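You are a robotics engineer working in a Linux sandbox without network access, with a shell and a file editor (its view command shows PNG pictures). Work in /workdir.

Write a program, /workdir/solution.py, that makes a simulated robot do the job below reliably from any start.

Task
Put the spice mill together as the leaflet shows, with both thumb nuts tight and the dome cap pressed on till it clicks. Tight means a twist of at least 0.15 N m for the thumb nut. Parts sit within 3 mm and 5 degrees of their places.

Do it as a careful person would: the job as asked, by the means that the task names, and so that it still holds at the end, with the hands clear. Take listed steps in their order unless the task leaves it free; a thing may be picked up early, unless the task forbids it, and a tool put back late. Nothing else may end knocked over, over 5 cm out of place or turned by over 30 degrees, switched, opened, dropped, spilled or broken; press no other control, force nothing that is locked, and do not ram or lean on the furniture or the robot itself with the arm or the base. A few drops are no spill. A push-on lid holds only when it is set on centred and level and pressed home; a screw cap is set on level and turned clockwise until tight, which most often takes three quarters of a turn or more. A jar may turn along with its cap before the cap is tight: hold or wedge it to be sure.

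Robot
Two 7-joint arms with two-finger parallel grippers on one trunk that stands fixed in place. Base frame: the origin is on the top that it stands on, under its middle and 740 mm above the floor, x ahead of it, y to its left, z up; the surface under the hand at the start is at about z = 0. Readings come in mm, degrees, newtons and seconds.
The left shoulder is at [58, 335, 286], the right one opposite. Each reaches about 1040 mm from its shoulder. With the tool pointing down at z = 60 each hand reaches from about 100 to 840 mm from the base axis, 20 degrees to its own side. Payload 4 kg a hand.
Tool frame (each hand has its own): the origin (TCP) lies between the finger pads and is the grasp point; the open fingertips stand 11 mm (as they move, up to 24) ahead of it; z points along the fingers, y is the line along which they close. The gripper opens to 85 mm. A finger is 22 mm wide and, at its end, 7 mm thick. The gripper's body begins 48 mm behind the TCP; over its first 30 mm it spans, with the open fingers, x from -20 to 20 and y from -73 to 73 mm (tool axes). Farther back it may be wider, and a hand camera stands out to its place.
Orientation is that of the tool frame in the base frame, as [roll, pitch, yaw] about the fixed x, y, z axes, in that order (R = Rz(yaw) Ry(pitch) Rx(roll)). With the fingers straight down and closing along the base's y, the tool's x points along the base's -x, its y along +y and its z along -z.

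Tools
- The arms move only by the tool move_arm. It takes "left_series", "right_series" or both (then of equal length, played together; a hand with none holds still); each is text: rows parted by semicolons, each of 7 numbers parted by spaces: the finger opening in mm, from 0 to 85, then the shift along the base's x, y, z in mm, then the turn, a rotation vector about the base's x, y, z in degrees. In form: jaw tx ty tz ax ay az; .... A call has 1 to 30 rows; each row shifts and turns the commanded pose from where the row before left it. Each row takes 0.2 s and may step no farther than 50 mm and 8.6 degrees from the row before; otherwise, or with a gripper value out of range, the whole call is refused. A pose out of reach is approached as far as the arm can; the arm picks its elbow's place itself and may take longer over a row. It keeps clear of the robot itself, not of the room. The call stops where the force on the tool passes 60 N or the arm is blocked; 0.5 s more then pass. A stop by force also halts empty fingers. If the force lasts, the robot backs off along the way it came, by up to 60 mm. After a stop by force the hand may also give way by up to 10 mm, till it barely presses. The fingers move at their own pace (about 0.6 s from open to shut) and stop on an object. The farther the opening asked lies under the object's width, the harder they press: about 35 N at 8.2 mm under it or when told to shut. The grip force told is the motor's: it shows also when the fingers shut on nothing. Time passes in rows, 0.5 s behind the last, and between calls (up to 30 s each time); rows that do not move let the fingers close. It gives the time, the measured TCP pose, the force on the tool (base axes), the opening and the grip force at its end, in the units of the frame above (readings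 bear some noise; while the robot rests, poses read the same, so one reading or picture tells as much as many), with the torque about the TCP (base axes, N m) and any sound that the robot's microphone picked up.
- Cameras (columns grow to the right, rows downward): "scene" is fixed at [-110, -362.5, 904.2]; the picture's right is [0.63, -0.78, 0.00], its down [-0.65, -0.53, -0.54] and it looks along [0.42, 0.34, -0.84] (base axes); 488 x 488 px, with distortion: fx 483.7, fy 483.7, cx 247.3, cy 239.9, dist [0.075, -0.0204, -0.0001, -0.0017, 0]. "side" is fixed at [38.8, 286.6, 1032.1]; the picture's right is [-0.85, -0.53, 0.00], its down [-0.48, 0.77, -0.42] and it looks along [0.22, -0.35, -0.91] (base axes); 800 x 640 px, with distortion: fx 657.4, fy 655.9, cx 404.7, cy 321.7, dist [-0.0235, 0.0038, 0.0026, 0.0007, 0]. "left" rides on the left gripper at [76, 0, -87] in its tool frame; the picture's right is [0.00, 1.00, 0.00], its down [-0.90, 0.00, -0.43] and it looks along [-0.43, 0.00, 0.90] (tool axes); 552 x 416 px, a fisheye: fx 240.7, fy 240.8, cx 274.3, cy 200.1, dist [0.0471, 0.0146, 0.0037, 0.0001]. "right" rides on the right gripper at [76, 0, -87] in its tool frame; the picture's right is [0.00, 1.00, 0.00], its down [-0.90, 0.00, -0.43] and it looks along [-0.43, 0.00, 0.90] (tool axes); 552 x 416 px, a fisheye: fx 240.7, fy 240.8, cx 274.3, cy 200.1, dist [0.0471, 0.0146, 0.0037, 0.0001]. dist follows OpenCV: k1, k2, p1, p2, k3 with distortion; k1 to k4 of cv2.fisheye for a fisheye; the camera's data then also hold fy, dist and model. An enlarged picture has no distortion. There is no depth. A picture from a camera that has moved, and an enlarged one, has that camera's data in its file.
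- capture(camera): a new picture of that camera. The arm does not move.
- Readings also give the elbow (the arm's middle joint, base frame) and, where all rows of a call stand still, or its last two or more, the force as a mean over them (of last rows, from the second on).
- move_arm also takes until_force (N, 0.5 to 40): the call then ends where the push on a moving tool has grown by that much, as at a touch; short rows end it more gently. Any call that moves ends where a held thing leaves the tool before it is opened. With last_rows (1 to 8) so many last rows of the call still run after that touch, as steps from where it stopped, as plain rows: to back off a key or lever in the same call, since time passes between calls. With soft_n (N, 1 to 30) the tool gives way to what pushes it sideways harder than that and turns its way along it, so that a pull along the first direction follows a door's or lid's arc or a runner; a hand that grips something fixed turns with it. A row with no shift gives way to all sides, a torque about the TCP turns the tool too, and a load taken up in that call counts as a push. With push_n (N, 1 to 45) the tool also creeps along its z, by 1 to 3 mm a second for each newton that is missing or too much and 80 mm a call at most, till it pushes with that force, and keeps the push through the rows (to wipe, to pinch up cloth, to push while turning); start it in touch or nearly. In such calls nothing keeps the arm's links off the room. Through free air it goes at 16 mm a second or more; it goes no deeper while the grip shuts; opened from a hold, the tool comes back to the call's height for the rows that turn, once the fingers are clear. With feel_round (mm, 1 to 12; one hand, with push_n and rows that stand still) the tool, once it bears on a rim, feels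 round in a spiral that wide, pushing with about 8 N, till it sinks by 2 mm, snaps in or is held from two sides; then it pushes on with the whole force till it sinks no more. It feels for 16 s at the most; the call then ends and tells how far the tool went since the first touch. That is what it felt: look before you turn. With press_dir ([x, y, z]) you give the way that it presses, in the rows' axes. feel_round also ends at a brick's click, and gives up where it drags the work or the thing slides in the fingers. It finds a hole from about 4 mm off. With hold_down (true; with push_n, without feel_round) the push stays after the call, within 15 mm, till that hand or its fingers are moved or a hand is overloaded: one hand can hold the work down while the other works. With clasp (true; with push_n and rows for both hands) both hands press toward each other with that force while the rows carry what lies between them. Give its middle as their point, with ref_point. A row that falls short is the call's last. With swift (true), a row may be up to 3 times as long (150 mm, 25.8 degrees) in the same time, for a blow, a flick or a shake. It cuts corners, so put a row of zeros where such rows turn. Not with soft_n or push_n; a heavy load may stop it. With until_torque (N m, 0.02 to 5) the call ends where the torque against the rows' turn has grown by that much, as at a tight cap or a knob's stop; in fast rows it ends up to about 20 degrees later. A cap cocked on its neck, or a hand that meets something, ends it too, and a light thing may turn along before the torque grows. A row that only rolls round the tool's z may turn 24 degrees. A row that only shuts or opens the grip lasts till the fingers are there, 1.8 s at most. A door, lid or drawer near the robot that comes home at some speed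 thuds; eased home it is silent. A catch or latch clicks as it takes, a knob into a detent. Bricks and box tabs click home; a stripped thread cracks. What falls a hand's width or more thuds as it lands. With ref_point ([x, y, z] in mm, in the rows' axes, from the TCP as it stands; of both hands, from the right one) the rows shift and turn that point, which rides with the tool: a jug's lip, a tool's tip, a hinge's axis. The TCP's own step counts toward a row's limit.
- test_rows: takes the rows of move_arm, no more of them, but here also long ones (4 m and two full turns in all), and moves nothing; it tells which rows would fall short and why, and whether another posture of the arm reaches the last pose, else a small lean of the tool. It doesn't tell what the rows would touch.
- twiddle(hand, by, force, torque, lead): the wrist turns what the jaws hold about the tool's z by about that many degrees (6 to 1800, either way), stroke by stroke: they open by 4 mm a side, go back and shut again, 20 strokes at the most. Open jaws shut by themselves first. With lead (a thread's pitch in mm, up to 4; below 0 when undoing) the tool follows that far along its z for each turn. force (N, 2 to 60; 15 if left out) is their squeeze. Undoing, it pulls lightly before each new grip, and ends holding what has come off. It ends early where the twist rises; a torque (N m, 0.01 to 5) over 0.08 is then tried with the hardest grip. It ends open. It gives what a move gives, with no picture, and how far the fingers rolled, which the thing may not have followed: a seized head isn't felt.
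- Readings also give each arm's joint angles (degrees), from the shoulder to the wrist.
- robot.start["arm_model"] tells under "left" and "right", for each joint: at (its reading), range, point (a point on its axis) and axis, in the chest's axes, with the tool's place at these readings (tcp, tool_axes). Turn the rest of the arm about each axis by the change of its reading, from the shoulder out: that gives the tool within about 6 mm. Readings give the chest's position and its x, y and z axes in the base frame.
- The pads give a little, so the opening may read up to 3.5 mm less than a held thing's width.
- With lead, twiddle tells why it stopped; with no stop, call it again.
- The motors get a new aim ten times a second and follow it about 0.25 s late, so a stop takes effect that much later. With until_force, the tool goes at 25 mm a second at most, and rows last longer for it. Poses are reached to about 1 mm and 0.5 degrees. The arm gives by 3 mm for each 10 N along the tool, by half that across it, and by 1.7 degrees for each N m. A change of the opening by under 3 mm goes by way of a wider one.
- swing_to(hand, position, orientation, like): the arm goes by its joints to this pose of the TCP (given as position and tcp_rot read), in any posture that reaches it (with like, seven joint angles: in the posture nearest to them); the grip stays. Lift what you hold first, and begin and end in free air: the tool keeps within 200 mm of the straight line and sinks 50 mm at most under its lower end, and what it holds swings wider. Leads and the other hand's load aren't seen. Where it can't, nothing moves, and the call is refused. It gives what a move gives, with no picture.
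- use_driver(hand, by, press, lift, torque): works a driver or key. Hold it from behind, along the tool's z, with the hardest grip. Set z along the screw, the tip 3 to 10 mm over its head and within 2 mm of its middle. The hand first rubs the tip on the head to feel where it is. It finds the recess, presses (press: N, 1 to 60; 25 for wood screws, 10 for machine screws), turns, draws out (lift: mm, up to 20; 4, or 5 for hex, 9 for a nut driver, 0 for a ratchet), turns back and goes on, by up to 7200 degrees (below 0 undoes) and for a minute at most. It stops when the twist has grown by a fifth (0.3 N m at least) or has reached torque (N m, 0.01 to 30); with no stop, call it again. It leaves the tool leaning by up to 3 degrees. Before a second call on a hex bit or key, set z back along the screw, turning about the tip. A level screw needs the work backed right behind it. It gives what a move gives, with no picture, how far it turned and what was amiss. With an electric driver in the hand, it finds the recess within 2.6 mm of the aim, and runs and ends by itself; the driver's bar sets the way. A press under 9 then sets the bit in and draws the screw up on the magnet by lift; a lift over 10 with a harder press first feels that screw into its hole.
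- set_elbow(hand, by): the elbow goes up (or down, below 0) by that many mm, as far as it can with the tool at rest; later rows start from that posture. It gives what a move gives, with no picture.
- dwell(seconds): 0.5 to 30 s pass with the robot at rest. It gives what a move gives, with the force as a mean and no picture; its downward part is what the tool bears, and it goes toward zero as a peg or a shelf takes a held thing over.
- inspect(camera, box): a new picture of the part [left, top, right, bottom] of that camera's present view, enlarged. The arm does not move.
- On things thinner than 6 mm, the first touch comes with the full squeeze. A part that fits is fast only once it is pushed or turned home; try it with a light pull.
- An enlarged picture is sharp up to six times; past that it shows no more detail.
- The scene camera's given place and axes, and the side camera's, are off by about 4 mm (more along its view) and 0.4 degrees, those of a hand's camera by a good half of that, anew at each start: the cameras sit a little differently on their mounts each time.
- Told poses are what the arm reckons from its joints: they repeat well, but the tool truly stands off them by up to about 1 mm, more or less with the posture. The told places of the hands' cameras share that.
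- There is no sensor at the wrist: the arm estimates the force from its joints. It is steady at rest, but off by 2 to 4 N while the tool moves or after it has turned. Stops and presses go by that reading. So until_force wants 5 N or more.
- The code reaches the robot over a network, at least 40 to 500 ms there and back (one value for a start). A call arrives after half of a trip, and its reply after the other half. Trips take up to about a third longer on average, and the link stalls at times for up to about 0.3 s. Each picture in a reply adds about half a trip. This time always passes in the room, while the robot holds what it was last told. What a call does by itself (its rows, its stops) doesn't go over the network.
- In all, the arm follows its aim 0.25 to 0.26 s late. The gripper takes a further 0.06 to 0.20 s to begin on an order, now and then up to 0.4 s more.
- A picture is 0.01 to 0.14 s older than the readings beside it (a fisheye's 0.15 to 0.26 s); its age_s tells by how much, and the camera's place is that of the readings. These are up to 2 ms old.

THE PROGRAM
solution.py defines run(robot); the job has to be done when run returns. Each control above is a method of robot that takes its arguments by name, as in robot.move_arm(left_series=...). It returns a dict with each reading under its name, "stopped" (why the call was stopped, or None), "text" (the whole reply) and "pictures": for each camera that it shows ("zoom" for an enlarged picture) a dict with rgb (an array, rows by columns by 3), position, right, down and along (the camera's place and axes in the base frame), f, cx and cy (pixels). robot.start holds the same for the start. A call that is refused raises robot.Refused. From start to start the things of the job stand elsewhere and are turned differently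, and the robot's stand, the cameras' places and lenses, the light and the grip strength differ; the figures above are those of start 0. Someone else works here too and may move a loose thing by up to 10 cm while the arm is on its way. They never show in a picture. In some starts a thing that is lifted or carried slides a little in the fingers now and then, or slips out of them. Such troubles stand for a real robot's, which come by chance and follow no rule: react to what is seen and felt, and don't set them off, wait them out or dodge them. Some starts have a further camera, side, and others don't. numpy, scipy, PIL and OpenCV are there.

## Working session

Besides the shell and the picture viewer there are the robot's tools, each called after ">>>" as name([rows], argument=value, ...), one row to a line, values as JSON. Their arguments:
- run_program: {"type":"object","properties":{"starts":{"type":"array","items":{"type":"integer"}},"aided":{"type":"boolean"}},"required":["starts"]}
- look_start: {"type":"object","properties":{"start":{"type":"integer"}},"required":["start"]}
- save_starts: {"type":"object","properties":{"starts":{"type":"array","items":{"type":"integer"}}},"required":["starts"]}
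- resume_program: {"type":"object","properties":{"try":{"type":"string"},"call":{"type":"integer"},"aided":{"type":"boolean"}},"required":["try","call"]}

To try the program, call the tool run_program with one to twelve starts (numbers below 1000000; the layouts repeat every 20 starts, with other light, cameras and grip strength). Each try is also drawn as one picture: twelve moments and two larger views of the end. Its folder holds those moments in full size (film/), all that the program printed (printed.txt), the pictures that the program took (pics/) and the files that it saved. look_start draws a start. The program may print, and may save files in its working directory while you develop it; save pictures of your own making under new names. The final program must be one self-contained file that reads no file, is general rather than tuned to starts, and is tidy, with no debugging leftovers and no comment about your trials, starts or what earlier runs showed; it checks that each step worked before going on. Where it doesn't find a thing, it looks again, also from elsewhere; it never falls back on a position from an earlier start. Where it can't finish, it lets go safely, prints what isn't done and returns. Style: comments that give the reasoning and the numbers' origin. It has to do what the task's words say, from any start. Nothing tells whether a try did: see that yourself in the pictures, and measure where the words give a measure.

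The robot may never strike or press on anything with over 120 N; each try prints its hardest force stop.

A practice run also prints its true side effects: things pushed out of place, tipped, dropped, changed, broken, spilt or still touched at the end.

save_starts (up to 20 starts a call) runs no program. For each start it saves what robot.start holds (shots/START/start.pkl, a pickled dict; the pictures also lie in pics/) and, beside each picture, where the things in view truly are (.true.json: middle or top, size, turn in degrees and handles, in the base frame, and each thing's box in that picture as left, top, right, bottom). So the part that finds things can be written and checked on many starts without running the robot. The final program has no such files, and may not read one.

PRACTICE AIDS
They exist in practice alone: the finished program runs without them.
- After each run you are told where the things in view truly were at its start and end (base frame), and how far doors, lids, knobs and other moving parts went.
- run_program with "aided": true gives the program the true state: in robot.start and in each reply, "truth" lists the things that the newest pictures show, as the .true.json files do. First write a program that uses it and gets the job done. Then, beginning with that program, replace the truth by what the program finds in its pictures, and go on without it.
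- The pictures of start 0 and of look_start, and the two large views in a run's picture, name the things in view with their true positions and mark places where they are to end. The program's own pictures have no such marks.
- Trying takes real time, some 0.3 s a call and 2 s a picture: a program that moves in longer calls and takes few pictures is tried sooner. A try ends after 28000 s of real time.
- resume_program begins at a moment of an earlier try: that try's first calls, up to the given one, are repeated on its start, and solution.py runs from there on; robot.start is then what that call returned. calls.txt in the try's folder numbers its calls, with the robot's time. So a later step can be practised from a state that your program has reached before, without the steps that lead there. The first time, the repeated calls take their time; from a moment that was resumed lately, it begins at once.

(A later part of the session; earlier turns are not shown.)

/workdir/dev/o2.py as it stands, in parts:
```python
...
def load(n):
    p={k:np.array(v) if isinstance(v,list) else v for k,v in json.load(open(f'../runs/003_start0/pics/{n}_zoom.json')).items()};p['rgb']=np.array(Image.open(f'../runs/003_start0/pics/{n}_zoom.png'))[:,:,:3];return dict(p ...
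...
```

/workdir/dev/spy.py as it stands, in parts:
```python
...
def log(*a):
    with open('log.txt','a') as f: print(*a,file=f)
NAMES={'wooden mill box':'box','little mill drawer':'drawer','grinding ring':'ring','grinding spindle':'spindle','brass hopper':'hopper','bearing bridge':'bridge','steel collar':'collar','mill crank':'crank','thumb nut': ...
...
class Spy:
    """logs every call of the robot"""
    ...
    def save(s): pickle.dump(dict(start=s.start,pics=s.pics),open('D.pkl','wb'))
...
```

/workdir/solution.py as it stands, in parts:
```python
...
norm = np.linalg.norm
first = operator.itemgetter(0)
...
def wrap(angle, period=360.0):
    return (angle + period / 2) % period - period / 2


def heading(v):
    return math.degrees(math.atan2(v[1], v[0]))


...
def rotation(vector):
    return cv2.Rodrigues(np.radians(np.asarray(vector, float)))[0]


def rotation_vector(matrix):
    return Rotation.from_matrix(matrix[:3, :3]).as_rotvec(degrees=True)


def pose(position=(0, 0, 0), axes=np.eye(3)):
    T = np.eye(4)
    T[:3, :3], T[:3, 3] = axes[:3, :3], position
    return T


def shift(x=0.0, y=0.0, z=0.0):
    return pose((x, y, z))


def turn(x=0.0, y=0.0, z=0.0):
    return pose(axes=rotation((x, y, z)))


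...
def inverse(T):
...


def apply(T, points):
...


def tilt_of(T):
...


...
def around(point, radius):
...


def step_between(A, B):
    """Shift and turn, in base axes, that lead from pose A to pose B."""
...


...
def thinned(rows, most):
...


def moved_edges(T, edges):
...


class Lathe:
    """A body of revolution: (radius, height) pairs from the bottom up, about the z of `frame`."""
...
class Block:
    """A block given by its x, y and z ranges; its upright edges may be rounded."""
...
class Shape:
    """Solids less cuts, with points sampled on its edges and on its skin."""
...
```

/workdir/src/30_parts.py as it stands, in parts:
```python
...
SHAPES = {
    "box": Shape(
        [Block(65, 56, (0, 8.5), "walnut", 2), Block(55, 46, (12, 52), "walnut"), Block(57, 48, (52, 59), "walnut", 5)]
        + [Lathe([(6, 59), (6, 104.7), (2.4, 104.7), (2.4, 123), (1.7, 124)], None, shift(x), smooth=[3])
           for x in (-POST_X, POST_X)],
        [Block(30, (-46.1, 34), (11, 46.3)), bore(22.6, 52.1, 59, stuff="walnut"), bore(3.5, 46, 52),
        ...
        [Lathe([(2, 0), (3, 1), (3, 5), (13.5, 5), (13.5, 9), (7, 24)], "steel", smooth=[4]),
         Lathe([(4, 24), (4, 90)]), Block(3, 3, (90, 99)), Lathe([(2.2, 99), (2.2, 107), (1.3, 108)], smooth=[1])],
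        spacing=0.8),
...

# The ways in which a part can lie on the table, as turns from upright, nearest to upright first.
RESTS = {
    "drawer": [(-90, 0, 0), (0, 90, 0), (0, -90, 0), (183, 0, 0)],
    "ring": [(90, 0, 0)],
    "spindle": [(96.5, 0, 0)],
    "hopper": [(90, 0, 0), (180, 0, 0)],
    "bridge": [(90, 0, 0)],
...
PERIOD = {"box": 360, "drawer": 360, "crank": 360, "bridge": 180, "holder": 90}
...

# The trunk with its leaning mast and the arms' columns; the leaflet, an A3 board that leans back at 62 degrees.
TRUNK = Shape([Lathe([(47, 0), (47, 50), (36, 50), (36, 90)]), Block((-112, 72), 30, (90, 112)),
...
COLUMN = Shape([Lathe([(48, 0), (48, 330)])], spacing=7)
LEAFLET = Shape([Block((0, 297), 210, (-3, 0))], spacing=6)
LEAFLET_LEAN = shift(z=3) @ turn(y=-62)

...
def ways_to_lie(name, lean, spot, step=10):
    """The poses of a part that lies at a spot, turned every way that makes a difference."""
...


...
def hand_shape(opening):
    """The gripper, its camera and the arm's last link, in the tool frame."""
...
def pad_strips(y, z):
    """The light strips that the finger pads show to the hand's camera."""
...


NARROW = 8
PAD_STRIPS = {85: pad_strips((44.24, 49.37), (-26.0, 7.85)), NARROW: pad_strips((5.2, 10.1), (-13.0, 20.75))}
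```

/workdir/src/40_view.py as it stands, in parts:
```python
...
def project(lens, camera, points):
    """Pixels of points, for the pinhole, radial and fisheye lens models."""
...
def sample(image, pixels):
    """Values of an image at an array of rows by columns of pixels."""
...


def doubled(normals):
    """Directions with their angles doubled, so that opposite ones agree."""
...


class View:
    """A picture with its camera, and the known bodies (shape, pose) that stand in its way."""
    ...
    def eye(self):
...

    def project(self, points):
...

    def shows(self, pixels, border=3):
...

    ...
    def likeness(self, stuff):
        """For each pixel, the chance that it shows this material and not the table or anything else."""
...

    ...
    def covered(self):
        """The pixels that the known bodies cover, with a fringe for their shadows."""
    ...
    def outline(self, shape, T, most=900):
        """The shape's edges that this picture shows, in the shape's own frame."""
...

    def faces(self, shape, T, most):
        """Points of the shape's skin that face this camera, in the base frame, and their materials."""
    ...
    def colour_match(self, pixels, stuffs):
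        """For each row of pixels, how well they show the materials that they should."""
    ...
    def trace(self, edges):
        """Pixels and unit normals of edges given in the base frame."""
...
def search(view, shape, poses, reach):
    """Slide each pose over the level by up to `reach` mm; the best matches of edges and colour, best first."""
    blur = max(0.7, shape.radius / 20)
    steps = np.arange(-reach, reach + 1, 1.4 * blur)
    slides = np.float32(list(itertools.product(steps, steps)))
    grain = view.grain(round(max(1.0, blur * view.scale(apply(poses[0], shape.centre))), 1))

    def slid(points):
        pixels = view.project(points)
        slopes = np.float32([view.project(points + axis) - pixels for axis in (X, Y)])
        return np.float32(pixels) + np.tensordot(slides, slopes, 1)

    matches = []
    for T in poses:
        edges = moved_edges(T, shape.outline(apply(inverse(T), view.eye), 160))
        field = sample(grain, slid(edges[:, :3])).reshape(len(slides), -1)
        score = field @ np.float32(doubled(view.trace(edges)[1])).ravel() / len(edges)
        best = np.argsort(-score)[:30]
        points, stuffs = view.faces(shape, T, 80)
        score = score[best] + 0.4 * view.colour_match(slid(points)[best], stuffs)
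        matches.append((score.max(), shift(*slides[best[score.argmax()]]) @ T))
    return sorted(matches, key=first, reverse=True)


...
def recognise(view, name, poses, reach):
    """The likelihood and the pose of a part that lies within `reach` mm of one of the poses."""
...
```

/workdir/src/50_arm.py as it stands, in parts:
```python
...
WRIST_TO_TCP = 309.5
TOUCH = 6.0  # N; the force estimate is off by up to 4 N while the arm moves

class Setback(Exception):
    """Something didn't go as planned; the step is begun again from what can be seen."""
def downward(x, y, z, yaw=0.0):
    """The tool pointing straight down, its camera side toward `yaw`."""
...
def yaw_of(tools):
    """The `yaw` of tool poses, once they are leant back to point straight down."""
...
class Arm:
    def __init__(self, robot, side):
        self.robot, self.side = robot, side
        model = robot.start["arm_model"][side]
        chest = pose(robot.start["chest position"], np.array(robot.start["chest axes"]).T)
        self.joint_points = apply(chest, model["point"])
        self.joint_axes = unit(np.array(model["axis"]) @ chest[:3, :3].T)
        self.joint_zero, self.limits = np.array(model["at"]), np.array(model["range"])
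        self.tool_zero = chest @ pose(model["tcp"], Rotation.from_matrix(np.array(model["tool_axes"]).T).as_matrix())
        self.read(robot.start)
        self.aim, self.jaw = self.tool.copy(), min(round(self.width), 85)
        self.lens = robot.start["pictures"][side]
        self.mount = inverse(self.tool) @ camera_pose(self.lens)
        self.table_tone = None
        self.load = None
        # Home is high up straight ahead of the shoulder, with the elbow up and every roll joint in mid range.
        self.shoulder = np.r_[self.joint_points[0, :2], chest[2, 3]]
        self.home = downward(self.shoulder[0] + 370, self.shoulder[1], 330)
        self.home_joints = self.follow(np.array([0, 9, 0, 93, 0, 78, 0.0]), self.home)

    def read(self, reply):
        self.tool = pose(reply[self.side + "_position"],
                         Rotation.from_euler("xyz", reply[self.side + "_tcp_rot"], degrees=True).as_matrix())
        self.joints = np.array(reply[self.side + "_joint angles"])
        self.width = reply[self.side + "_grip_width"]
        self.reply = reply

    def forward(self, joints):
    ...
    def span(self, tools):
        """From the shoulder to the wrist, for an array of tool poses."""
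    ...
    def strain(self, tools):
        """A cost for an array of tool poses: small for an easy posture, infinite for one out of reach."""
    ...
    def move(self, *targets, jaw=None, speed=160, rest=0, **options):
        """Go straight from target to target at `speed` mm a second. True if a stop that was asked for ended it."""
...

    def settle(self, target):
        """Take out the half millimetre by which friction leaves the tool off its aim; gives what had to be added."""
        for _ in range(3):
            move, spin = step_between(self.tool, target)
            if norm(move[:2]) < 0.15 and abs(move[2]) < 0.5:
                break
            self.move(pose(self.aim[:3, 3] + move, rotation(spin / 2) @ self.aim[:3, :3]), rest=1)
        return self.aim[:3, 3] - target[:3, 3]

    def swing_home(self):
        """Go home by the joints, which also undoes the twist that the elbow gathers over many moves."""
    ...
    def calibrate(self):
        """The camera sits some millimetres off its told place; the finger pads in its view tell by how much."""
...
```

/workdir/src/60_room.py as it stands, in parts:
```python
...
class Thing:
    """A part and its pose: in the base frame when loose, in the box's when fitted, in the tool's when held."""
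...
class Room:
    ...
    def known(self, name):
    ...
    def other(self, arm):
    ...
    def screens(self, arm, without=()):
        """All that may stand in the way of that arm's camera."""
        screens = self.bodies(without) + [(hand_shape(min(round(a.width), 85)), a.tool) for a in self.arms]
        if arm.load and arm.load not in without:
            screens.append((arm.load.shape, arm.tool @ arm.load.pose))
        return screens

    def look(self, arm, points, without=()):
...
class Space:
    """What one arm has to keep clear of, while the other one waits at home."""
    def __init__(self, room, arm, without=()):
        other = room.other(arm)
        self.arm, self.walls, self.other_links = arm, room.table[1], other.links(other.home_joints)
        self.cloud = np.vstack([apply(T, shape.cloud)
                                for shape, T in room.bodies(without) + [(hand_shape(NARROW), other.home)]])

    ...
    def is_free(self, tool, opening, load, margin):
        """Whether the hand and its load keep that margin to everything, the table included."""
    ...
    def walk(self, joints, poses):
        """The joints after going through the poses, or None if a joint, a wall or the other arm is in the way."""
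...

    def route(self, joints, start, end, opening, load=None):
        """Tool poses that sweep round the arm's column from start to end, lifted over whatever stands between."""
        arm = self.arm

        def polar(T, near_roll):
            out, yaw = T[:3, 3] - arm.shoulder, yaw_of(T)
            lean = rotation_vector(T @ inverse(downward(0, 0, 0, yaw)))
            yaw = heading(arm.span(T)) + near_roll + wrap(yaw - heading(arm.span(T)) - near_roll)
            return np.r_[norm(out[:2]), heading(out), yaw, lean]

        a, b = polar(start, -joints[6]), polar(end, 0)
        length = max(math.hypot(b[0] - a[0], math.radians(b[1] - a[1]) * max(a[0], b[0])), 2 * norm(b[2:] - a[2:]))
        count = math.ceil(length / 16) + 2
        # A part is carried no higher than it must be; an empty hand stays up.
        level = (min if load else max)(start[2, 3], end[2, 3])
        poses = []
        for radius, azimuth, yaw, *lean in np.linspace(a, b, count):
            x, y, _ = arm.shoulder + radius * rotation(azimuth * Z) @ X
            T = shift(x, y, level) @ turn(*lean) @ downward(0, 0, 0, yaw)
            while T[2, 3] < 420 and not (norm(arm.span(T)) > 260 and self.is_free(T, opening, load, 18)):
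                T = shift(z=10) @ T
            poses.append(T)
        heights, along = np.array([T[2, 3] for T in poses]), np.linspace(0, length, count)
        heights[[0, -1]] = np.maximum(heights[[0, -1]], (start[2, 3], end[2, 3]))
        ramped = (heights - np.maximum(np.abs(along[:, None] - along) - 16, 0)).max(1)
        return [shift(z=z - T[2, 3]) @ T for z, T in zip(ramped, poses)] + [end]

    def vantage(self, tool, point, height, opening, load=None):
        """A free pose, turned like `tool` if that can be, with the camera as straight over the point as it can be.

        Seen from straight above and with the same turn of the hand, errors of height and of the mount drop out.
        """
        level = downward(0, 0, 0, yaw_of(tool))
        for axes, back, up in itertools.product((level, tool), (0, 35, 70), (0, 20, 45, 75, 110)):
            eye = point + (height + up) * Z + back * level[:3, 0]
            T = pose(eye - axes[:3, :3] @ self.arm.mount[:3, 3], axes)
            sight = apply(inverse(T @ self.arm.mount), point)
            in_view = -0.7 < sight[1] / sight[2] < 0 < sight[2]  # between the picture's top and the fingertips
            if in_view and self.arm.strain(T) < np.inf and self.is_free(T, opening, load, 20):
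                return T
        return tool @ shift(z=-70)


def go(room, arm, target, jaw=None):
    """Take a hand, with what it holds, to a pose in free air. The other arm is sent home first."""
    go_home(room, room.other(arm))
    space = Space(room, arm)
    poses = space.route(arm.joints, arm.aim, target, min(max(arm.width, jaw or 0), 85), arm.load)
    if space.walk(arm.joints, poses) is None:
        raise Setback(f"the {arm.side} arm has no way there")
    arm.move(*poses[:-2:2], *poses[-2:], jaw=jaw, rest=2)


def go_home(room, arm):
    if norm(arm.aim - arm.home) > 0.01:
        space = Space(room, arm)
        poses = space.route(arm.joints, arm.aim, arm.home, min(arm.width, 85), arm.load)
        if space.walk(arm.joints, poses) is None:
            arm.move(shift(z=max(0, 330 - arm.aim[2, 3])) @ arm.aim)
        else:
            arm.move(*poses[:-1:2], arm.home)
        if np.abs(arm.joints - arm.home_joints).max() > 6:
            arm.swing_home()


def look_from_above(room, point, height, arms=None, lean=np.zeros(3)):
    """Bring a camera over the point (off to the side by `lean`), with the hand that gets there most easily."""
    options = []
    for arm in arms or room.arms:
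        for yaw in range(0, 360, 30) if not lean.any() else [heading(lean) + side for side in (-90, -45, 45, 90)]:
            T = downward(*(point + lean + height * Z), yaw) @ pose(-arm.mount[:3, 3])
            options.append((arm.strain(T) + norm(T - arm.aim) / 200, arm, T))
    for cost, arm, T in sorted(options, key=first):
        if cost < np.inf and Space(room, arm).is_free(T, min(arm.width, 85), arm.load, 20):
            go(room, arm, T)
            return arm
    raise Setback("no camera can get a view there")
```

```bash
cd /workdir && python - <<'E'
import re
def sub(f,a,b):
    s=open(f).read();assert s.count(a)==1,(f,a,s.count(a));open(f,'w').write(s.replace(a,b))
sub('src/30_parts.py','''Lathe([(4, 24), (4, 90)]), Block(3, 3, (90, 99)), Lathe([(2.2, 99), (2.2, 107), (1.3, 108)], smooth=[1])],''',
'''Lathe([(4, 24), (4, 90), (3.7, 99), (2.2, 99), (2.2, 107), (1.3, 108)], smooth=[2, 4])],''')
sub('src/30_parts.py','''# The ways in which a part can lie''','''# The spindle counts as round until the crank has to go on its square.
SQUARE = Shape([Lathe([(4, 89), (4, 90)], smooth=[0]), Block(3, 3, (90, 99)),
                Lathe([(2.2, 99), (2.2, 107), (1.3, 108)], smooth=[1])], spacing=0.4)

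# The ways in which a part can lie''')
sub('src/30_parts.py','''LEAFLET = Shape([Block((0, 297), 210, (-3, 0))], spacing=6)
LEAFLET_LEAN = shift(z=3) @ turn(y=-62)''','''LEAFLET = [(Shape([Block((0, 193), 210, (0, 3))], spacing=8), np.eye(4)),
           (Shape([Block((0, 297), 210, (-3, 0))], spacing=6), shift(z=3) @ turn(y=-62))]''')
sub('src/30_parts.py','an A3 board that leans back at 62 degrees.','an A3 board leaning back over its foot.')
sub('src/30_parts.py','''NARROW = 8
PAD_STRIPS = {85: pad_strips((44.24, 49.37), (-26.0, 7.85)), NARROW: pad_strips((5.2, 10.1), (-13.0, 20.75))}''','''OPEN = 85
PAD_STRIPS = {0: pad_strips((0.92, 5.65), (-13.0, 20.75)), OPEN: pad_strips((44.24, 49.37), (-26.0, 7.85))}''')
sub('src/60_room.py','hand_shape(NARROW)','hand_shape(OPEN)')
sub('src/40_view.py','''    blur = max(0.7, shape.radius / 20)
''','''    blur = max(0.7, shape.radius / 20, reach / 100)
''')
sub('src/40_view.py','''    def slid(points):
        pixels = view.project(points)
        slopes = np.float32([view.project(points + axis) - pixels for axis in (X, Y)])
        return np.float32(pixels) + np.tensordot(slides, slopes, 1)

    matches = []
    for T in poses:
        edges = moved_edges(T, shape.outline(apply(inverse(T), view.eye), 160))
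        field = sample(grain, slid(edges[:, :3])).reshape(len(slides), -1)
        score = field @ np.float32(doubled(view.trace(edges)[1])).ravel() / len(edges)
        best = np.argsort(-score)[:30]
        points, stuffs = view.faces(shape, T, 80)
        score = score[best] + 0.4 * view.colour_match(slid(points)[best], stuffs)
        matches.append((score.max(), shift(*slides[best[score.argmax()]]) @ T))
''','''    def slid(points, slides):
        pixels = view.project(points)
        slopes = np.float32([view.project(points + axis) - pixels for axis in (X, Y)])
        return np.float32(pixels) + np.tensordot(slides, slopes, 1)

    matches = []
    for T in poses:
        points, stuffs = view.faces(shape, T, 80)
        some = slides[np.argsort(-view.colour_match(slid(thinned(points, 12), slides), thinned(stuffs, 12)))[:1500]]
        edges = moved_edges(T, shape.outline(apply(inverse(T), view.eye), 160))
        field = sample(grain, slid(edges[:, :3], some)).reshape(len(some), -1)
        score = field @ np.float32(doubled(view.trace(edges)[1])).ravel() / len(edges)
        best = np.argsort(-score)[:30]
        score = score[best] + 0.4 * view.colour_match(slid(points, some[best]), stuffs)
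        matches.append((score.max(), shift(*some[best[score.argmax()]]) @ T))
''')
s=open('src/60_room.py').read()
s=s[:s.index('def go(room')]+'''def go(room, arm, target, jaw=None):
    """Take a hand, with what it holds, to a pose in free air. The other arm is sent home first."""
    go_home(room, room.other(arm))
    space = Space(room, arm)
    poses = space.route(arm.joints, arm.aim, target, max(arm.opening, jaw or 0), arm.load)
    if space.walk(arm.joints, poses) is None:
        go_home(room, arm)
        poses = space.route(arm.joints, arm.aim, target, max(arm.opening, jaw or 0), arm.load)
        if space.walk(arm.joints, poses) is None:
            raise Setback(f"the {arm.side} arm has no way there")
    arm.move(*poses[:-2:2], poses[-2], jaw=jaw)
    arm.lower(target)


def go_home(room, arm):
    if norm(arm.aim - arm.home) > 0.01:
        space = Space(room, arm)
        poses = space.route(arm.joints, arm.aim, arm.home, arm.opening, arm.load)
        if space.walk(arm.joints, poses) is None:
            arm.move(shift(z=max(0, arm.home[2, 3] - arm.aim[2, 3])) @ arm.aim)
        else:
            arm.move(*poses[:-1:2], arm.home)
        if np.abs(arm.joints - arm.home_joints).max() > 6:
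            arm.swing_home()


def hover_over(room, spot, height, yaws=range(0, 360, 30)):
    """Bring a hand, and so its camera, over a spot: the one that holds something, else the one with the easier way."""
    options = []
    for arm, yaw, up in itertools.product([arm for arm in room.arms if arm.load] or room.arms, yaws, (0, 70)):
        T = downward(spot[0], spot[1], height + up, yaw)
        options.append((arm.strain(T) + norm(T - arm.aim) / 200 + up / 20, arm, T))
    spaces = {arm: Space(room, arm) for arm in room.arms}
    for cost, arm, T in sorted(options, key=first):
        opening = arm.opening if arm.load else OPEN
        if cost < np.inf and spaces[arm].is_free(T, opening, arm.load, 20) and spaces[arm].reaches(T):
            go(room, arm, T, jaw=None if arm.load else OPEN)
            return arm
    return None


'''
s=s.replace('hand_shape(min(round(a.width), 85))','hand_shape(a.opening)')
s=s.replace('''    def route(self''','''    def reaches(self, tool):
        """Whether the arm gets there from home, coming down from above."""
        arm = self.arm
        level = [shift(z=arm.home[2, 3] - T[2, 3]) @ T for T in self.sweep(arm.home_joints, arm.home, tool, 60)]
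        return self.walk(arm.home_joints, level + [tool]) is not None

    def route(self''')
a=s.index('    def route(self');b=s.index('    def vantage')
s=s[:a]+'''    def sweep(self, joints, start, end, step):
        """Tool poses that sweep round the arm's column from start to end, without winding up the wrist."""
        arm = self.arm

        def polar(T, near_roll):
            out, yaw = T[:3, 3] - arm.shoulder, yaw_of(T)
            lean = rotation_vector(T @ inverse(downward(0, 0, 0, yaw)))
            yaw = heading(arm.span(T)) + near_roll + wrap(yaw - heading(arm.span(T)) - near_roll)
            return np.r_[norm(out[:2]), heading(out), yaw, lean]

        a, b = polar(start, -joints[6]), polar(end, 0)
        length = max(math.hypot(b[0] - a[0], math.radians(b[1] - a[1]) * max(a[0], b[0])), 2 * norm(b[2:] - a[2:]))
        return [pose(arm.shoulder + radius * rotation(azimuth * Z) @ X) @ turn(*lean) @ downward(0, 0, 0, yaw)
                for radius, azimuth, yaw, *lean in np.linspace(a, b, math.ceil(length / step) + 2)]

    def route(self, joints, start, end, opening, load=None):
        """The sweep from start to end, lifted over whatever stands between."""
        # A part is carried no higher than it must be; an empty hand stays up.
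        level, step, poses = (min if load else max)(start[2, 3], end[2, 3]), 16, []
        for T in self.sweep(joints, start, end, step):
            T[2, 3] = level
            while T[2, 3] < 420 and not (norm(self.arm.span(T)) > 260 and self.is_free(T, opening, load, 18)):
                T[2, 3] += 10
            poses.append(T)
        heights, along = np.array([T[2, 3] for T in poses]), step * np.arange(len(poses))
        heights[[0, -1]] = np.maximum(heights[[0, -1]], (start[2, 3], end[2, 3]))
        ramped = (heights - np.maximum(np.abs(along[:, None] - along) - step, 0)).max(1)
        return [shift(z=z - T[2, 3]) @ T for z, T in zip(ramped, poses)] + [end]

'''+s[b:]
open('src/60_room.py','w').write(s)
sub('src/50_arm.py','self.aim, self.jaw = self.tool.copy(), min(round(self.width), 85)','self.aim, self.jaw = self.tool.copy(), self.opening')
sub('src/50_arm.py','''        self.reply = reply
''','''        self.opening = int(np.clip(round(self.width), 0, OPEN))
        self.reply = reply
''')
sub('src/50_arm.py','''    def settle(self''','''    def lower(self, target, jaw=None):
        """Come down to a pose in free air; feel the way at the heights where something may have been put."""
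        lowest = apply(target @ self.load.pose, self.load.shape.hull)[:, 2].min() if self.load else target[2, 3] - 25
        wary = min(TALLEST - lowest, self.aim[2, 3] - target[2, 3])
        if wary < 3:
            self.move(target, jaw=jaw, rest=1)
            return
        if jaw is not None or norm(shift(z=wary) @ target - self.aim) > 0.01:
            self.move(shift(z=wary) @ target, jaw=jaw)
        if self.move(target, speed=25, rest=1, until_force=2 * TOUCH):
            raise Setback(f"the {self.side} hand met something on its way down")

    def settle(self''')
sub('src/50_arm.py','''TOUCH = 6.0''','''TALLEST = 130.0  # mm; no loose thing stands higher than the box's posts
TOUCH = 6.0''')
E
cat > src/70_survey.py <<'E'
# ----------------------------------------------------------------------------
# Finding things: wide pictures tell where the table isn't bare, enlarged ones what lies there.
# ----------------------------------------------------------------------------

CELL = 2.5
FLOOR_PLAN = np.moveaxis(np.mgrid[-200:900:CELL, -800:800:CELL, 0:1][..., 0], 0, -1)
KIT = ["box", "holder", "drawer", "ring", "spindle", "hopper", "bridge", "nut", "nut", "collar", "crank", "cap"]
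# Spots that bring all of the table steeply under a camera, the likeliest first.
LOOKOUTS = [(330, 0), (330, 280), (330, -280), (110, 150), (110, -150), (500, 400), (500, -400),
            (220, 450), (220, -480), (-40, 170), (-40, -170)]
# In enlarged pictures a part's own shape reaches a likelihood of 0.5 to 0.9, and a wrong one seldom 0.45.
LIKELY, SURE = 0.4, 0.68


def missing(room):
    names = list(KIT)
    for thing in room.loose + room.fitted + [arm.load for arm in room.arms if arm.load]:
        names.remove(thing.name)
    return names


def from_above(view, mask):
    """A mask of a picture, laid on the table's plane."""
    pixels = view.project(FLOOR_PLAN)
    in_lens = norm(pixels - view.size / 2, axis=-1) < 0.47 * view.size[0]
    return (sample(np.float32(mask), pixels) > 0.5) & view.shows(pixels) & in_lens


def wide_view(room, arm):
    view = View(arm.robot.capture(camera=arm.side)["pictures"][arm.side], arm.tool @ arm.mount, room.screens(arm))
    if arm.table_tone is None:  # most of what lies under the hand is bare table
        under = (norm(FLOOR_PLAN[..., :2] - arm.tool[:2, 3], axis=-1) < 200) & from_above(view, ~view.covered())
        arm.table_tone = np.median(sample(view.tone, view.project(FLOOR_PLAN))[under], 0)
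    view.table_tone = arm.table_tone
    return view


def find_furniture(room, views):
    """The table reaches as far as its wood shows; the leaflet's foot is a 420 mm wide notch in that wood."""
    wood = np.any([from_above(view, (view.likeness("table") > 0.5) & ~view.covered()) for view in views], axis=0)
    labels, _ = ndimage.label(ndimage.binary_opening(wood, iterations=4))
    cells = FLOOR_PLAN[labels == np.bincount(labels[labels > 0]).argmax()]
    room.table[1], room.table[0, 1] = cells[:, :2].max(0), cells[:, 1].min()
    window = FLOOR_PLAN[:57, :193] - FLOOR_PLAN[20, 96]
    matches = []
    for yaw in np.arange(-7.5, 8, 0.75):
        x, y, _ = np.moveaxis(np.abs(apply(shift(x=-30) @ turn(z=-yaw), window)), -1, 0)
        foot = (x < 30) & (y < 210)
        rim = (apply(turn(z=-yaw), window)[..., 0] < 60) & (x < 50) & (y < 230) & ~foot
        _, score, _, (column, row) = cv2.minMaxLoc(
            cv2.matchTemplate(np.float32(wood), np.float32(rim) - np.float32(foot), cv2.TM_CCORR))
        matches.append((score, pose(FLOOR_PLAN[row + 20, column + 96]) @ turn(z=yaw)))
    room.fixtures += [(shape, max(matches, key=first)[1] @ T) for shape, T in LEAFLET]


def identify(view, names, spot, reach, fallen):
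    """The likeliest (likelihood, name, pose) for what lies at a spot. Likely sizes and upright poses go first."""
    names = sorted(set(names), key=lambda name: abs(math.log(SHAPES[name].radius / reach)))
    ways = [(name, (0, 0, 0)) for name in names] + [(name, lean) for name in names * fallen for lean in RESTS[name]]
    best = (0.0, None, None)
    for name, lean in ways:
        if best[0] < SURE or name == best[1] or (SHAPES[name].radius < 20 and SHAPES[best[1]].radius < 20):
            score, T = recognise(view, name, ways_to_lie(name, lean, spot), reach)
            best = max(best, (score, name, T), key=first)
    return best


def is_taken(room, point):
    """Whether a known thing stands at that point of the table."""
    return any(norm(apply(thing.pose, thing.shape.cloud)[:, :2] - point[:2], axis=1).min() < 5
               or norm(thing.middle[:2] - point[:2]) < 0.6 * min(thing.shape.radius, 40) for thing in room.loose)


def scan(room, arm, fallen):
    """Enlarge the unexplained patches near the hand, and note down what is sure.

    Gives the spots that want a better look, and a guess at what lies right under the hand.
    """
    view = wide_view(room, arm)
    odd = view.likeness("table") < 0.5
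    distance = norm(FLOOR_PLAN[..., :2] - arm.tool[:2, 3], axis=-1)
    untried = ((FLOOR_PLAN[..., :2] > room.table[0] + 8) & (FLOOR_PLAN[..., :2] < room.table[1] - 8)).all(-1)
    untried &= distance < 1.1 * view.eye[2]
    doubts, guesses = [], []
    while missing(room):
        view.screens = room.screens(arm)
        labels, _ = ndimage.label(ndimage.binary_opening(from_above(view, odd & ~view.covered()) & untried))
        patches = [(distance[labels == k].mean(), labels == k)
                   for k, cells in enumerate(np.bincount(labels.ravel())) if k and cells * CELL ** 2 > 100]
        for away, patch in sorted(patches, key=first):
            spot = (FLOOR_PLAN[patch].min(0) + FLOOR_PLAN[patch].max(0)) / 2
            reach = np.ptp(FLOOR_PLAN[patch], axis=0).max() / 2 + 10
            if reach < 190 and away < 0.65 * view.eye[2]:
                close = room.look(arm, np.vstack([around(spot, reach + 25), spot + 115 * Z]))
                score, name, T = identify(close, missing(room), spot, reach, fallen or away < 60)
                if score > SURE:
                    room.loose.append(Thing(name, T))
                    break
                if score > LIKELY and away < 60:
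                    guesses.append((score, Thing(name, T)))
            doubts.append(spot)
            untried &= ~patch
        else:
            break
    return doubts, guesses


def survey(room, name=None, near=None):
    """Look over the table, beginning `near`, till such a part is found (or every part, if none is named)."""
    def done():
        return room.known(name) if name else not missing(room)

    lookouts, visited = [np.r_[spot, 0.0] for spot in LOOKOUTS], []
    if near is not None:
        lookouts = [near] + sorted(lookouts, key=lambda spot: norm(spot - near))
    for lookout in lookouts:
        if done() or not (arm := hover_over(room, lookout, 320)):
            continue
        doubts, guesses = scan(room, arm, fallen=bool(name))
        while doubts and not done():
            doubts.sort(key=lambda spot: norm(spot[:2] - arm.tool[:2, 3]))
            spot = doubts.pop(0)
            if is_taken(room, spot) or any(norm(spot - earlier) < 45 for earlier in visited):
                continue
            visited.append(spot)
            if nearer := hover_over(room, spot, 220):
                arm = nearer
                more = scan(room, arm, fallen=bool(name))
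                doubts, guesses = doubts + more[0], guesses + more[1]
        for _, thing in sorted(guesses, key=first, reverse=True):
            if thing.name in missing(room) and not is_taken(room, thing.middle):
                room.loose.append(thing)


def find_front(room):
    """From above the box looks the same both ways round. Its front is the side that isn't walnut in the middle."""
    box = room.box
    for out in sorted((box.pose[:3, 1], -box.pose[:3, 1]), key=lambda out: norm(box.middle + 170 * out - (300, 0, 0))):
        arm = hover_over(room, box.middle + 160 * out, 230, heading(out) + np.array([-90, -45, 45, 90]))
        if arm:
            view = room.look(arm, around(box.middle, 85), [box])
            _, box.pose = recognise(view, "box", [box.pose, box.pose @ turn(z=180)], 8)
            facing = box.pose @ turn(z=180 * (box.pose[:3, 1] @ out > 0))
            middle, sides = (np.median(sample(view.tone, view.project(apply(facing, [[(x, -46, 33) for x in xs]]))), 1)
                             for xs in (range(-24, 25, 6), (-48, -42, -36, 36, 42, 48)))
            box.pose = facing @ turn(z=180 * (norm(middle - sides) < 0.25))
            return


E
python - <<'E'
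def sub(f,a,b):
    s=open(f).read();assert s.count(a)==1,(f,a,s.count(a));open(f,'w').write(s.replace(a,b))
sub('/workdir/src/30_parts.py','''RESTS = {
''','''RESTS = {
    "box": [],
    "holder": [],
''')
E
cat > dev/ed.py <<'E'
import glob
def sub(f,a,b):
    f=glob.glob(f'/workdir/src/{f}*.py')[0] if isinstance(f,int) else f
    s=open(f).read();assert s.count(a)==1,(f,a,s.count(a));open(f,'w').write(s.replace(a,b))
def between(f,a,b,new):
    f=glob.glob(f'/workdir/src/{f}*.py')[0] if isinstance(f,int) else f
    s=open(f).read();assert s.count(a)==1,(f,a,s.count(a));i=s.index(a);j=s.index(b,i+1) if b else len(s);open(f,'w').write(s[:i]+new+s[j:])
E
cat > dev/e7.py <<'E'
import sys;sys.path.insert(0,'/workdir/dev')
from spy import *
import traceback
def run(robot):
    robot=Spy(robot)
    try: main(robot)
    except Exception: log(traceback.format_exc())
    robot.save()
def main(robot):
    t0=time.process_time()
    room=Room(robot)
    for arm in room.arms:
        arm.move(shift(z=380-arm.aim[2,3])@arm.aim,pose(arm.home[:3,3]+50*Z,arm.aim))
    for arm in room.arms:
        arm.swing_home();m=arm.mount;arm.calibrate();log('CAL',*step_between(m,arm.mount))
    views=[]
    for arm in room.arms:
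        arm.move(arm.home@turn(y=12),rest=2);views.append(wide_view(room,arm))
    find_furniture(room,views)
    log('TABLE',room.table.ravel(),apply(room.fixtures[-2][1],(96.5,0,0)),heading(room.fixtures[-2][1][:3,0]))
    global identify
    idn=identify
    def identify(view,names,spot,reach,f):
        t=time.process_time();r=idn(view,names,spot,reach,f);log('ID',spot[:2],reach,f,round(r[0],2),r[1],r[1] and round(tilt_of(r[2])),'%.1fs'%(time.process_time()-t));return r
    survey(room)
    find_front(room)
    for t in room.loose:
        tr=min((x for x in robot.start['truth'] if NAMES.get(x['name'])==t.name),key=lambda x:norm(x['centre']-t.middle))
        log('FOUND',t.name,np.round(t.middle-tr['centre'],1),round(wrap(heading(t.pose[:3,0])-tr['yaw'],PERIOD.get(t.name,.1))))
    log('MISSING',missing(room),[(x['centre'],x['yaw']) for x in robot.start['truth'] if x['name']in('leaflet',)],time.process_time()-t0)
E
cat src/[1-7]*.py dev/e7.py > solution.py; python -c "import solution"
```

```text
(no output)
```

>>> run_program(starts=[0,4,9], aided=true)

```text
start 0: the program ran to its end; ended at 40 s after 21 calls; force stops 0; side effects: none; picture: runs/013_start0/film.png
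truly, at the start (base frame, mm): wooden mill box middle [262.0, 78.0, 62.0], turned 2.0 degrees; little mill drawer middle [218.0, -286.0, 18.0], turned 75.0 degrees; grinding ring middle [407.0, 9.0, 10.0], turned -85.0 degrees; grinding spindle middle [347.0, 276.0, 54.0], turned 31.0 degrees; brass hopper middle [237.0, 269.0, 22.0], turned 103.0 degrees; bearing bridge middle [269.0, 397.0, 5.0], turned 127.0 degrees; steel collar middle [309.0, -108.0, 11.0], turned 176.0 degrees; mill crank middle [3.0, -130.0, 19.0], turned -142.0 degrees; thumb nut middle [196.0, -145.0, 7.0], turned -150.0 degrees; thumb nut middle [348.0, -186.0, 7.0], turned -176.0 degrees; dome cap middle [345.0, -242.0, 9.0], turned -140.0 degrees; leaflet middle [579.0, 40.0, 133.0], turned -90.0 degrees; spindle holder middle [340.0, 200.0, 8.0], turned -90.0 degrees
truly, at the end (base frame, mm): wooden mill box middle [262.0, 78.0, 62.0], turned 2.0 degrees; little mill drawer middle [218.0, -286.0, 18.0], turned 75.0 degrees; grinding ring middle [407.0, 9.0, 10.0], turned -85.0 degrees; grinding spindle middle [347.0, 276.0, 54.0], turned 31.0 degrees; brass hopper middle [237.0, 269.0, 22.0], turned 103.0 degrees; bearing bridge middle [269.0, 397.0, 5.0], turned 127.0 degrees; steel collar middle [309.0, -108.0, 11.0], turned 176.0 degrees; mill crank middle [3.0, -130.0, 19.0], turned -142.0 degrees; thumb nut middle [196.0, -145.0, 7.0], turned -150.0 degrees; thumb nut middle [348.0, -186.0, 7.0], turned -176.0 degrees; dome cap middle [345.0, -242.0, 9.0], turned -140.0 degrees; leaflet middle [579.0, 40.0, 133.0], turned -90.0 degrees; spindle holder middle [340.0, 200.0, 8.0], turned -90.0 degrees

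start 4: the program ran to its end; ended at 40 s after 21 calls; force stops 0; side effects: none; picture: runs/013_start4/film.png
truly, at the start (base frame, mm): wooden mill box middle [335.0, 0.0, 62.0], turned -86.0 degrees; little mill drawer middle [198.0, -143.0, 18.0], turned 133.0 degrees; grinding ring middle [393.0, 228.0, 10.0], turned 175.0 degrees; grinding spindle middle [286.0, 104.0, 15.0], turned -178.0 degrees; brass hopper middle [121.0, 48.0, 22.0], turned -7.0 degrees; bearing bridge middle [359.0, 280.0, 5.0], turned -178.0 degrees; steel collar middle [194.0, -15.0, 11.0], turned 29.0 degrees; mill crank middle [363.0, -176.0, 19.0], turned 24.0 degrees; thumb nut middle [437.0, -28.0, 7.0], turned 94.0 degrees; thumb nut middle [235.0, -325.0, 7.0], turned 18.0 degrees; dome cap middle [375.0, -122.0, 9.0], turned 180.0 degrees; leaflet middle [579.0, -10.0, 133.0], turned -90.0 degrees; spindle holder middle [262.0, 190.0, 8.0], turned -86.0 degrees
truly, at the end (base frame, mm): wooden mill box middle [335.0, 0.0, 62.0], turned -86.0 degrees; little mill drawer middle [198.0, -143.0, 18.0], turned 133.0 degrees; grinding ring middle [393.0, 228.0, 10.0], turned 175.0 degrees; grinding spindle middle [286.0, 104.0, 15.0], turned -178.0 degrees; brass hopper middle [121.0, 48.0, 22.0], turned -7.0 degrees; bearing bridge middle [359.0, 280.0, 5.0], turned -178.0 degrees; steel collar middle [194.0, -15.0, 11.0], turned 29.0 degrees; mill crank middle [363.0, -176.0, 19.0], turned 24.0 degrees; thumb nut middle [437.0, -28.0, 7.0], turned 94.0 degrees; thumb nut middle [235.0, -325.0, 7.0], turned 18.0 degrees; dome cap middle [375.0, -122.0, 9.0], turned 180.0 degrees; leaflet middle [579.0, -10.0, 133.0], turned -90.0 degrees; spindle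 holder middle [262.0, 190.0, 8.0], turned -86.0 degrees

start 9: the program ran to its end; ended at 47 s after 21 calls; force stops 0; side effects: none; picture: runs/013_start9/film.png
truly, at the start (base frame, mm): wooden mill box middle [403.0, -64.0, 62.0], turned 65.0 degrees; little mill drawer middle [168.0, -140.0, 18.0], turned -9.0 degrees; grinding ring middle [254.0, 143.0, 10.0], turned -74.0 degrees; grinding spindle middle [339.0, 83.0, 54.0], turned 2.0 degrees; brass hopper middle [289.0, 295.0, 22.0], turned 17.0 degrees; bearing bridge middle [517.0, 252.0, 5.0], turned -115.0 degrees; steel collar middle [257.0, -147.0, 11.0], turned -74.0 degrees; mill crank middle [224.0, 2.0, 19.0], turned -86.0 degrees; thumb nut middle [301.0, -255.0, 7.0], turned 16.0 degrees; thumb nut middle [546.0, -361.0, 7.0], turned 144.0 degrees; dome cap middle [193.0, -266.0, 9.0], turned 12.0 degrees; spindle holder middle [390.0, 150.0, 8.0], turned -90.0 degrees; leaflet middle [608.0, -33.0, 133.0], turned -93.0 degrees
truly, at the end (base frame, mm): wooden mill box middle [403.0, -64.0, 62.0], turned 65.0 degrees; little mill drawer middle [168.0, -140.0, 18.0], turned -9.0 degrees; grinding ring middle [254.0, 143.0, 10.0], turned -74.0 degrees; grinding spindle middle [339.0, 83.0, 54.0], turned 2.0 degrees; brass hopper middle [289.0, 295.0, 22.0], turned 17.0 degrees; bearing bridge middle [517.0, 252.0, 5.0], turned -115.0 degrees; steel collar middle [257.0, -147.0, 11.0], turned -74.0 degrees; mill crank middle [224.0, 2.0, 19.0], turned -86.0 degrees; thumb nut middle [301.0, -255.0, 7.0], turned 16.0 degrees; thumb nut middle [546.0, -361.0, 7.0], turned 144.0 degrees; dome cap middle [193.0, -266.0, 9.0], turned 12.0 degrees; spindle holder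 middle [390.0, 150.0, 8.0], turned -90.0 degrees; leaflet middle [608.0, -33.0, 133.0], turned -93.0 degrees
```

```bash
cd /workdir/runs; for d in 013_*; do echo == $d; grep -v '^[0-9]' $d/log.txt | cut -c1-160; tail -1 $d/calls.txt|cut -c1-60; done
```

```text
== 013_start0
CAL [-1.95  1.   -3.01] [-0.    0.03 -0.14]
CAL [-2.43 -0.8   1.24] [-0.05 -0.01 -0.11]
TABLE [-200.  -567.5  690.   647.5] [579.   42.5   0. ] 0.0
Traceback (most recent call last):
  File "solution.py", line 1113, in run
    try: main(robot)
         ~~~~^^^^^^^
  File "solution.py", line 1132, in main
    survey(room)
    ~~~~~~^^^^^^
  File "solution.py", line 1077, in survey
    doubts, guesses = scan(room, arm, fallen=bool(name))
                      ~~~~^^^^^^^^^^^^^^^^^^^^^^^^^^^^^^
  File "solution.py", line 1053, in scan
    score, name, T = identify(close, missing(room), spot, reach, fallen or away < 60)
                     ~~~~~~~~^^^^^^^^^^^^^^^^^^^^^^^^^^^^^^^^^^^^^^^^^^^^^^^^^^^^^^^^
  File "solution.py", line 1131, in identify
    t=time.process_time();r=idn(view,names,spot,reach,f);log('ID',spot[:2],reach,f,round(r[0],2),r[1],r[1] and round(tilt_of(r[2])),'%.1fs'%(time.process_time()
                            ~~~^^^^^^^^^^^^^^^^^^^^^^^^^
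  File "solution.py", line 1017, in identify
    ways = [(name, (0, 0, 0)) for name in names] + [(name, lean) for name in names * fallen for lean in RESTS[name]]
                                                                             ~~~~~~^~~~~~~~
TypeError: can't multiply sequence by non-int of type 'numpy.bool'

21 39.7 s inspect
== 013_start4
CAL [-0.82  1.3   3.78] [-0.1   0.24 -0.15]
CAL [-1.79  1.35  2.68] [-0.05 -0.01 -0.12]
TABLE [-200.  -617.5  690.   597.5] [576.5  -7.5   0. ] 0.0
Traceback (most recent call last):
  File "solution.py", line 1113, in run
    try: main(robot)
         ~~~~^^^^^^^
  File "solution.py", line 1132, in main
    survey(room)
    ~~~~~~^^^^^^
  File "solution.py", line 1077, in survey
    doubts, guesses = scan(room, arm, fallen=bool(name))
                      ~~~~^^^^^^^^^^^^^^^^^^^^^^^^^^^^^^
  File "solution.py", line 1053, in scan
    score, name, T = identify(close, missing(room), spot, reach, fallen or away < 60)
                     ~~~~~~~~^^^^^^^^^^^^^^^^^^^^^^^^^^^^^^^^^^^^^^^^^^^^^^^^^^^^^^^^
  File "solution.py", line 1131, in identify
    t=time.process_time();r=idn(view,names,spot,reach,f);log('ID',spot[:2],reach,f,round(r[0],2),r[1],r[1] and round(tilt_of(r[2])),'%.1fs'%(time.process_time()
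                            ~~~^^^^^^^^^^^^^^^^^^^^^^^^^
  File "solution.py", line 1017, in identify
    ways = [(name, (0, 0, 0)) for name in names] + [(name, lean) for name in names * fallen for lean in RESTS[name]]
                                                                             ~~~~~~^~~~~~~~
TypeError: can't multiply sequence by non-int of type 'numpy.bool'

21 39.9 s inspect
== 013_start9
CAL [-0.69 -3.09 -0.63] [ 0.09 -0.27  0.01]
CAL [-1.13  1.53 -2.19] [-0.03  0.03  0.01]
TABLE [-200.  -620.   737.5  597.5] [606.37 -32.55   0.  ] -3.0000000000000004
Traceback (most recent call last):
  File "solution.py", line 1113, in run
    try: main(robot)
         ~~~~^^^^^^^
  File "solution.py", line 1132, in main
    survey(room)
    ~~~~~~^^^^^^
  File "solution.py", line 1077, in survey
    doubts, guesses = scan(room, arm, fallen=bool(name))
                      ~~~~^^^^^^^^^^^^^^^^^^^^^^^^^^^^^^
  File "solution.py", line 1053, in scan
    score, name, T = identify(close, missing(room), spot, reach, fallen or away < 60)
                     ~~~~~~~~^^^^^^^^^^^^^^^^^^^^^^^^^^^^^^^^^^^^^^^^^^^^^^^^^^^^^^^^
  File "solution.py", line 1131, in identify
    t=time.process_time();r=idn(view,names,spot,reach,f);log('ID',spot[:2],reach,f,round(r[0],2),r[1],r[1] and round(tilt_of(r[2])),'%.1fs'%(time.process_time()
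                            ~~~^^^^^^^^^^^^^^^^^^^^^^^^^
  File "solution.py", line 1017, in identify
    ways = [(name, (0, 0, 0)) for name in names] + [(name, lean) for name in names * fallen for lean in RESTS[name]]
                                                                             ~~~~~~^~~~~~~~
TypeError: can't multiply sequence by non-int of type 'numpy.bool'

21 46.3 s inspect
```

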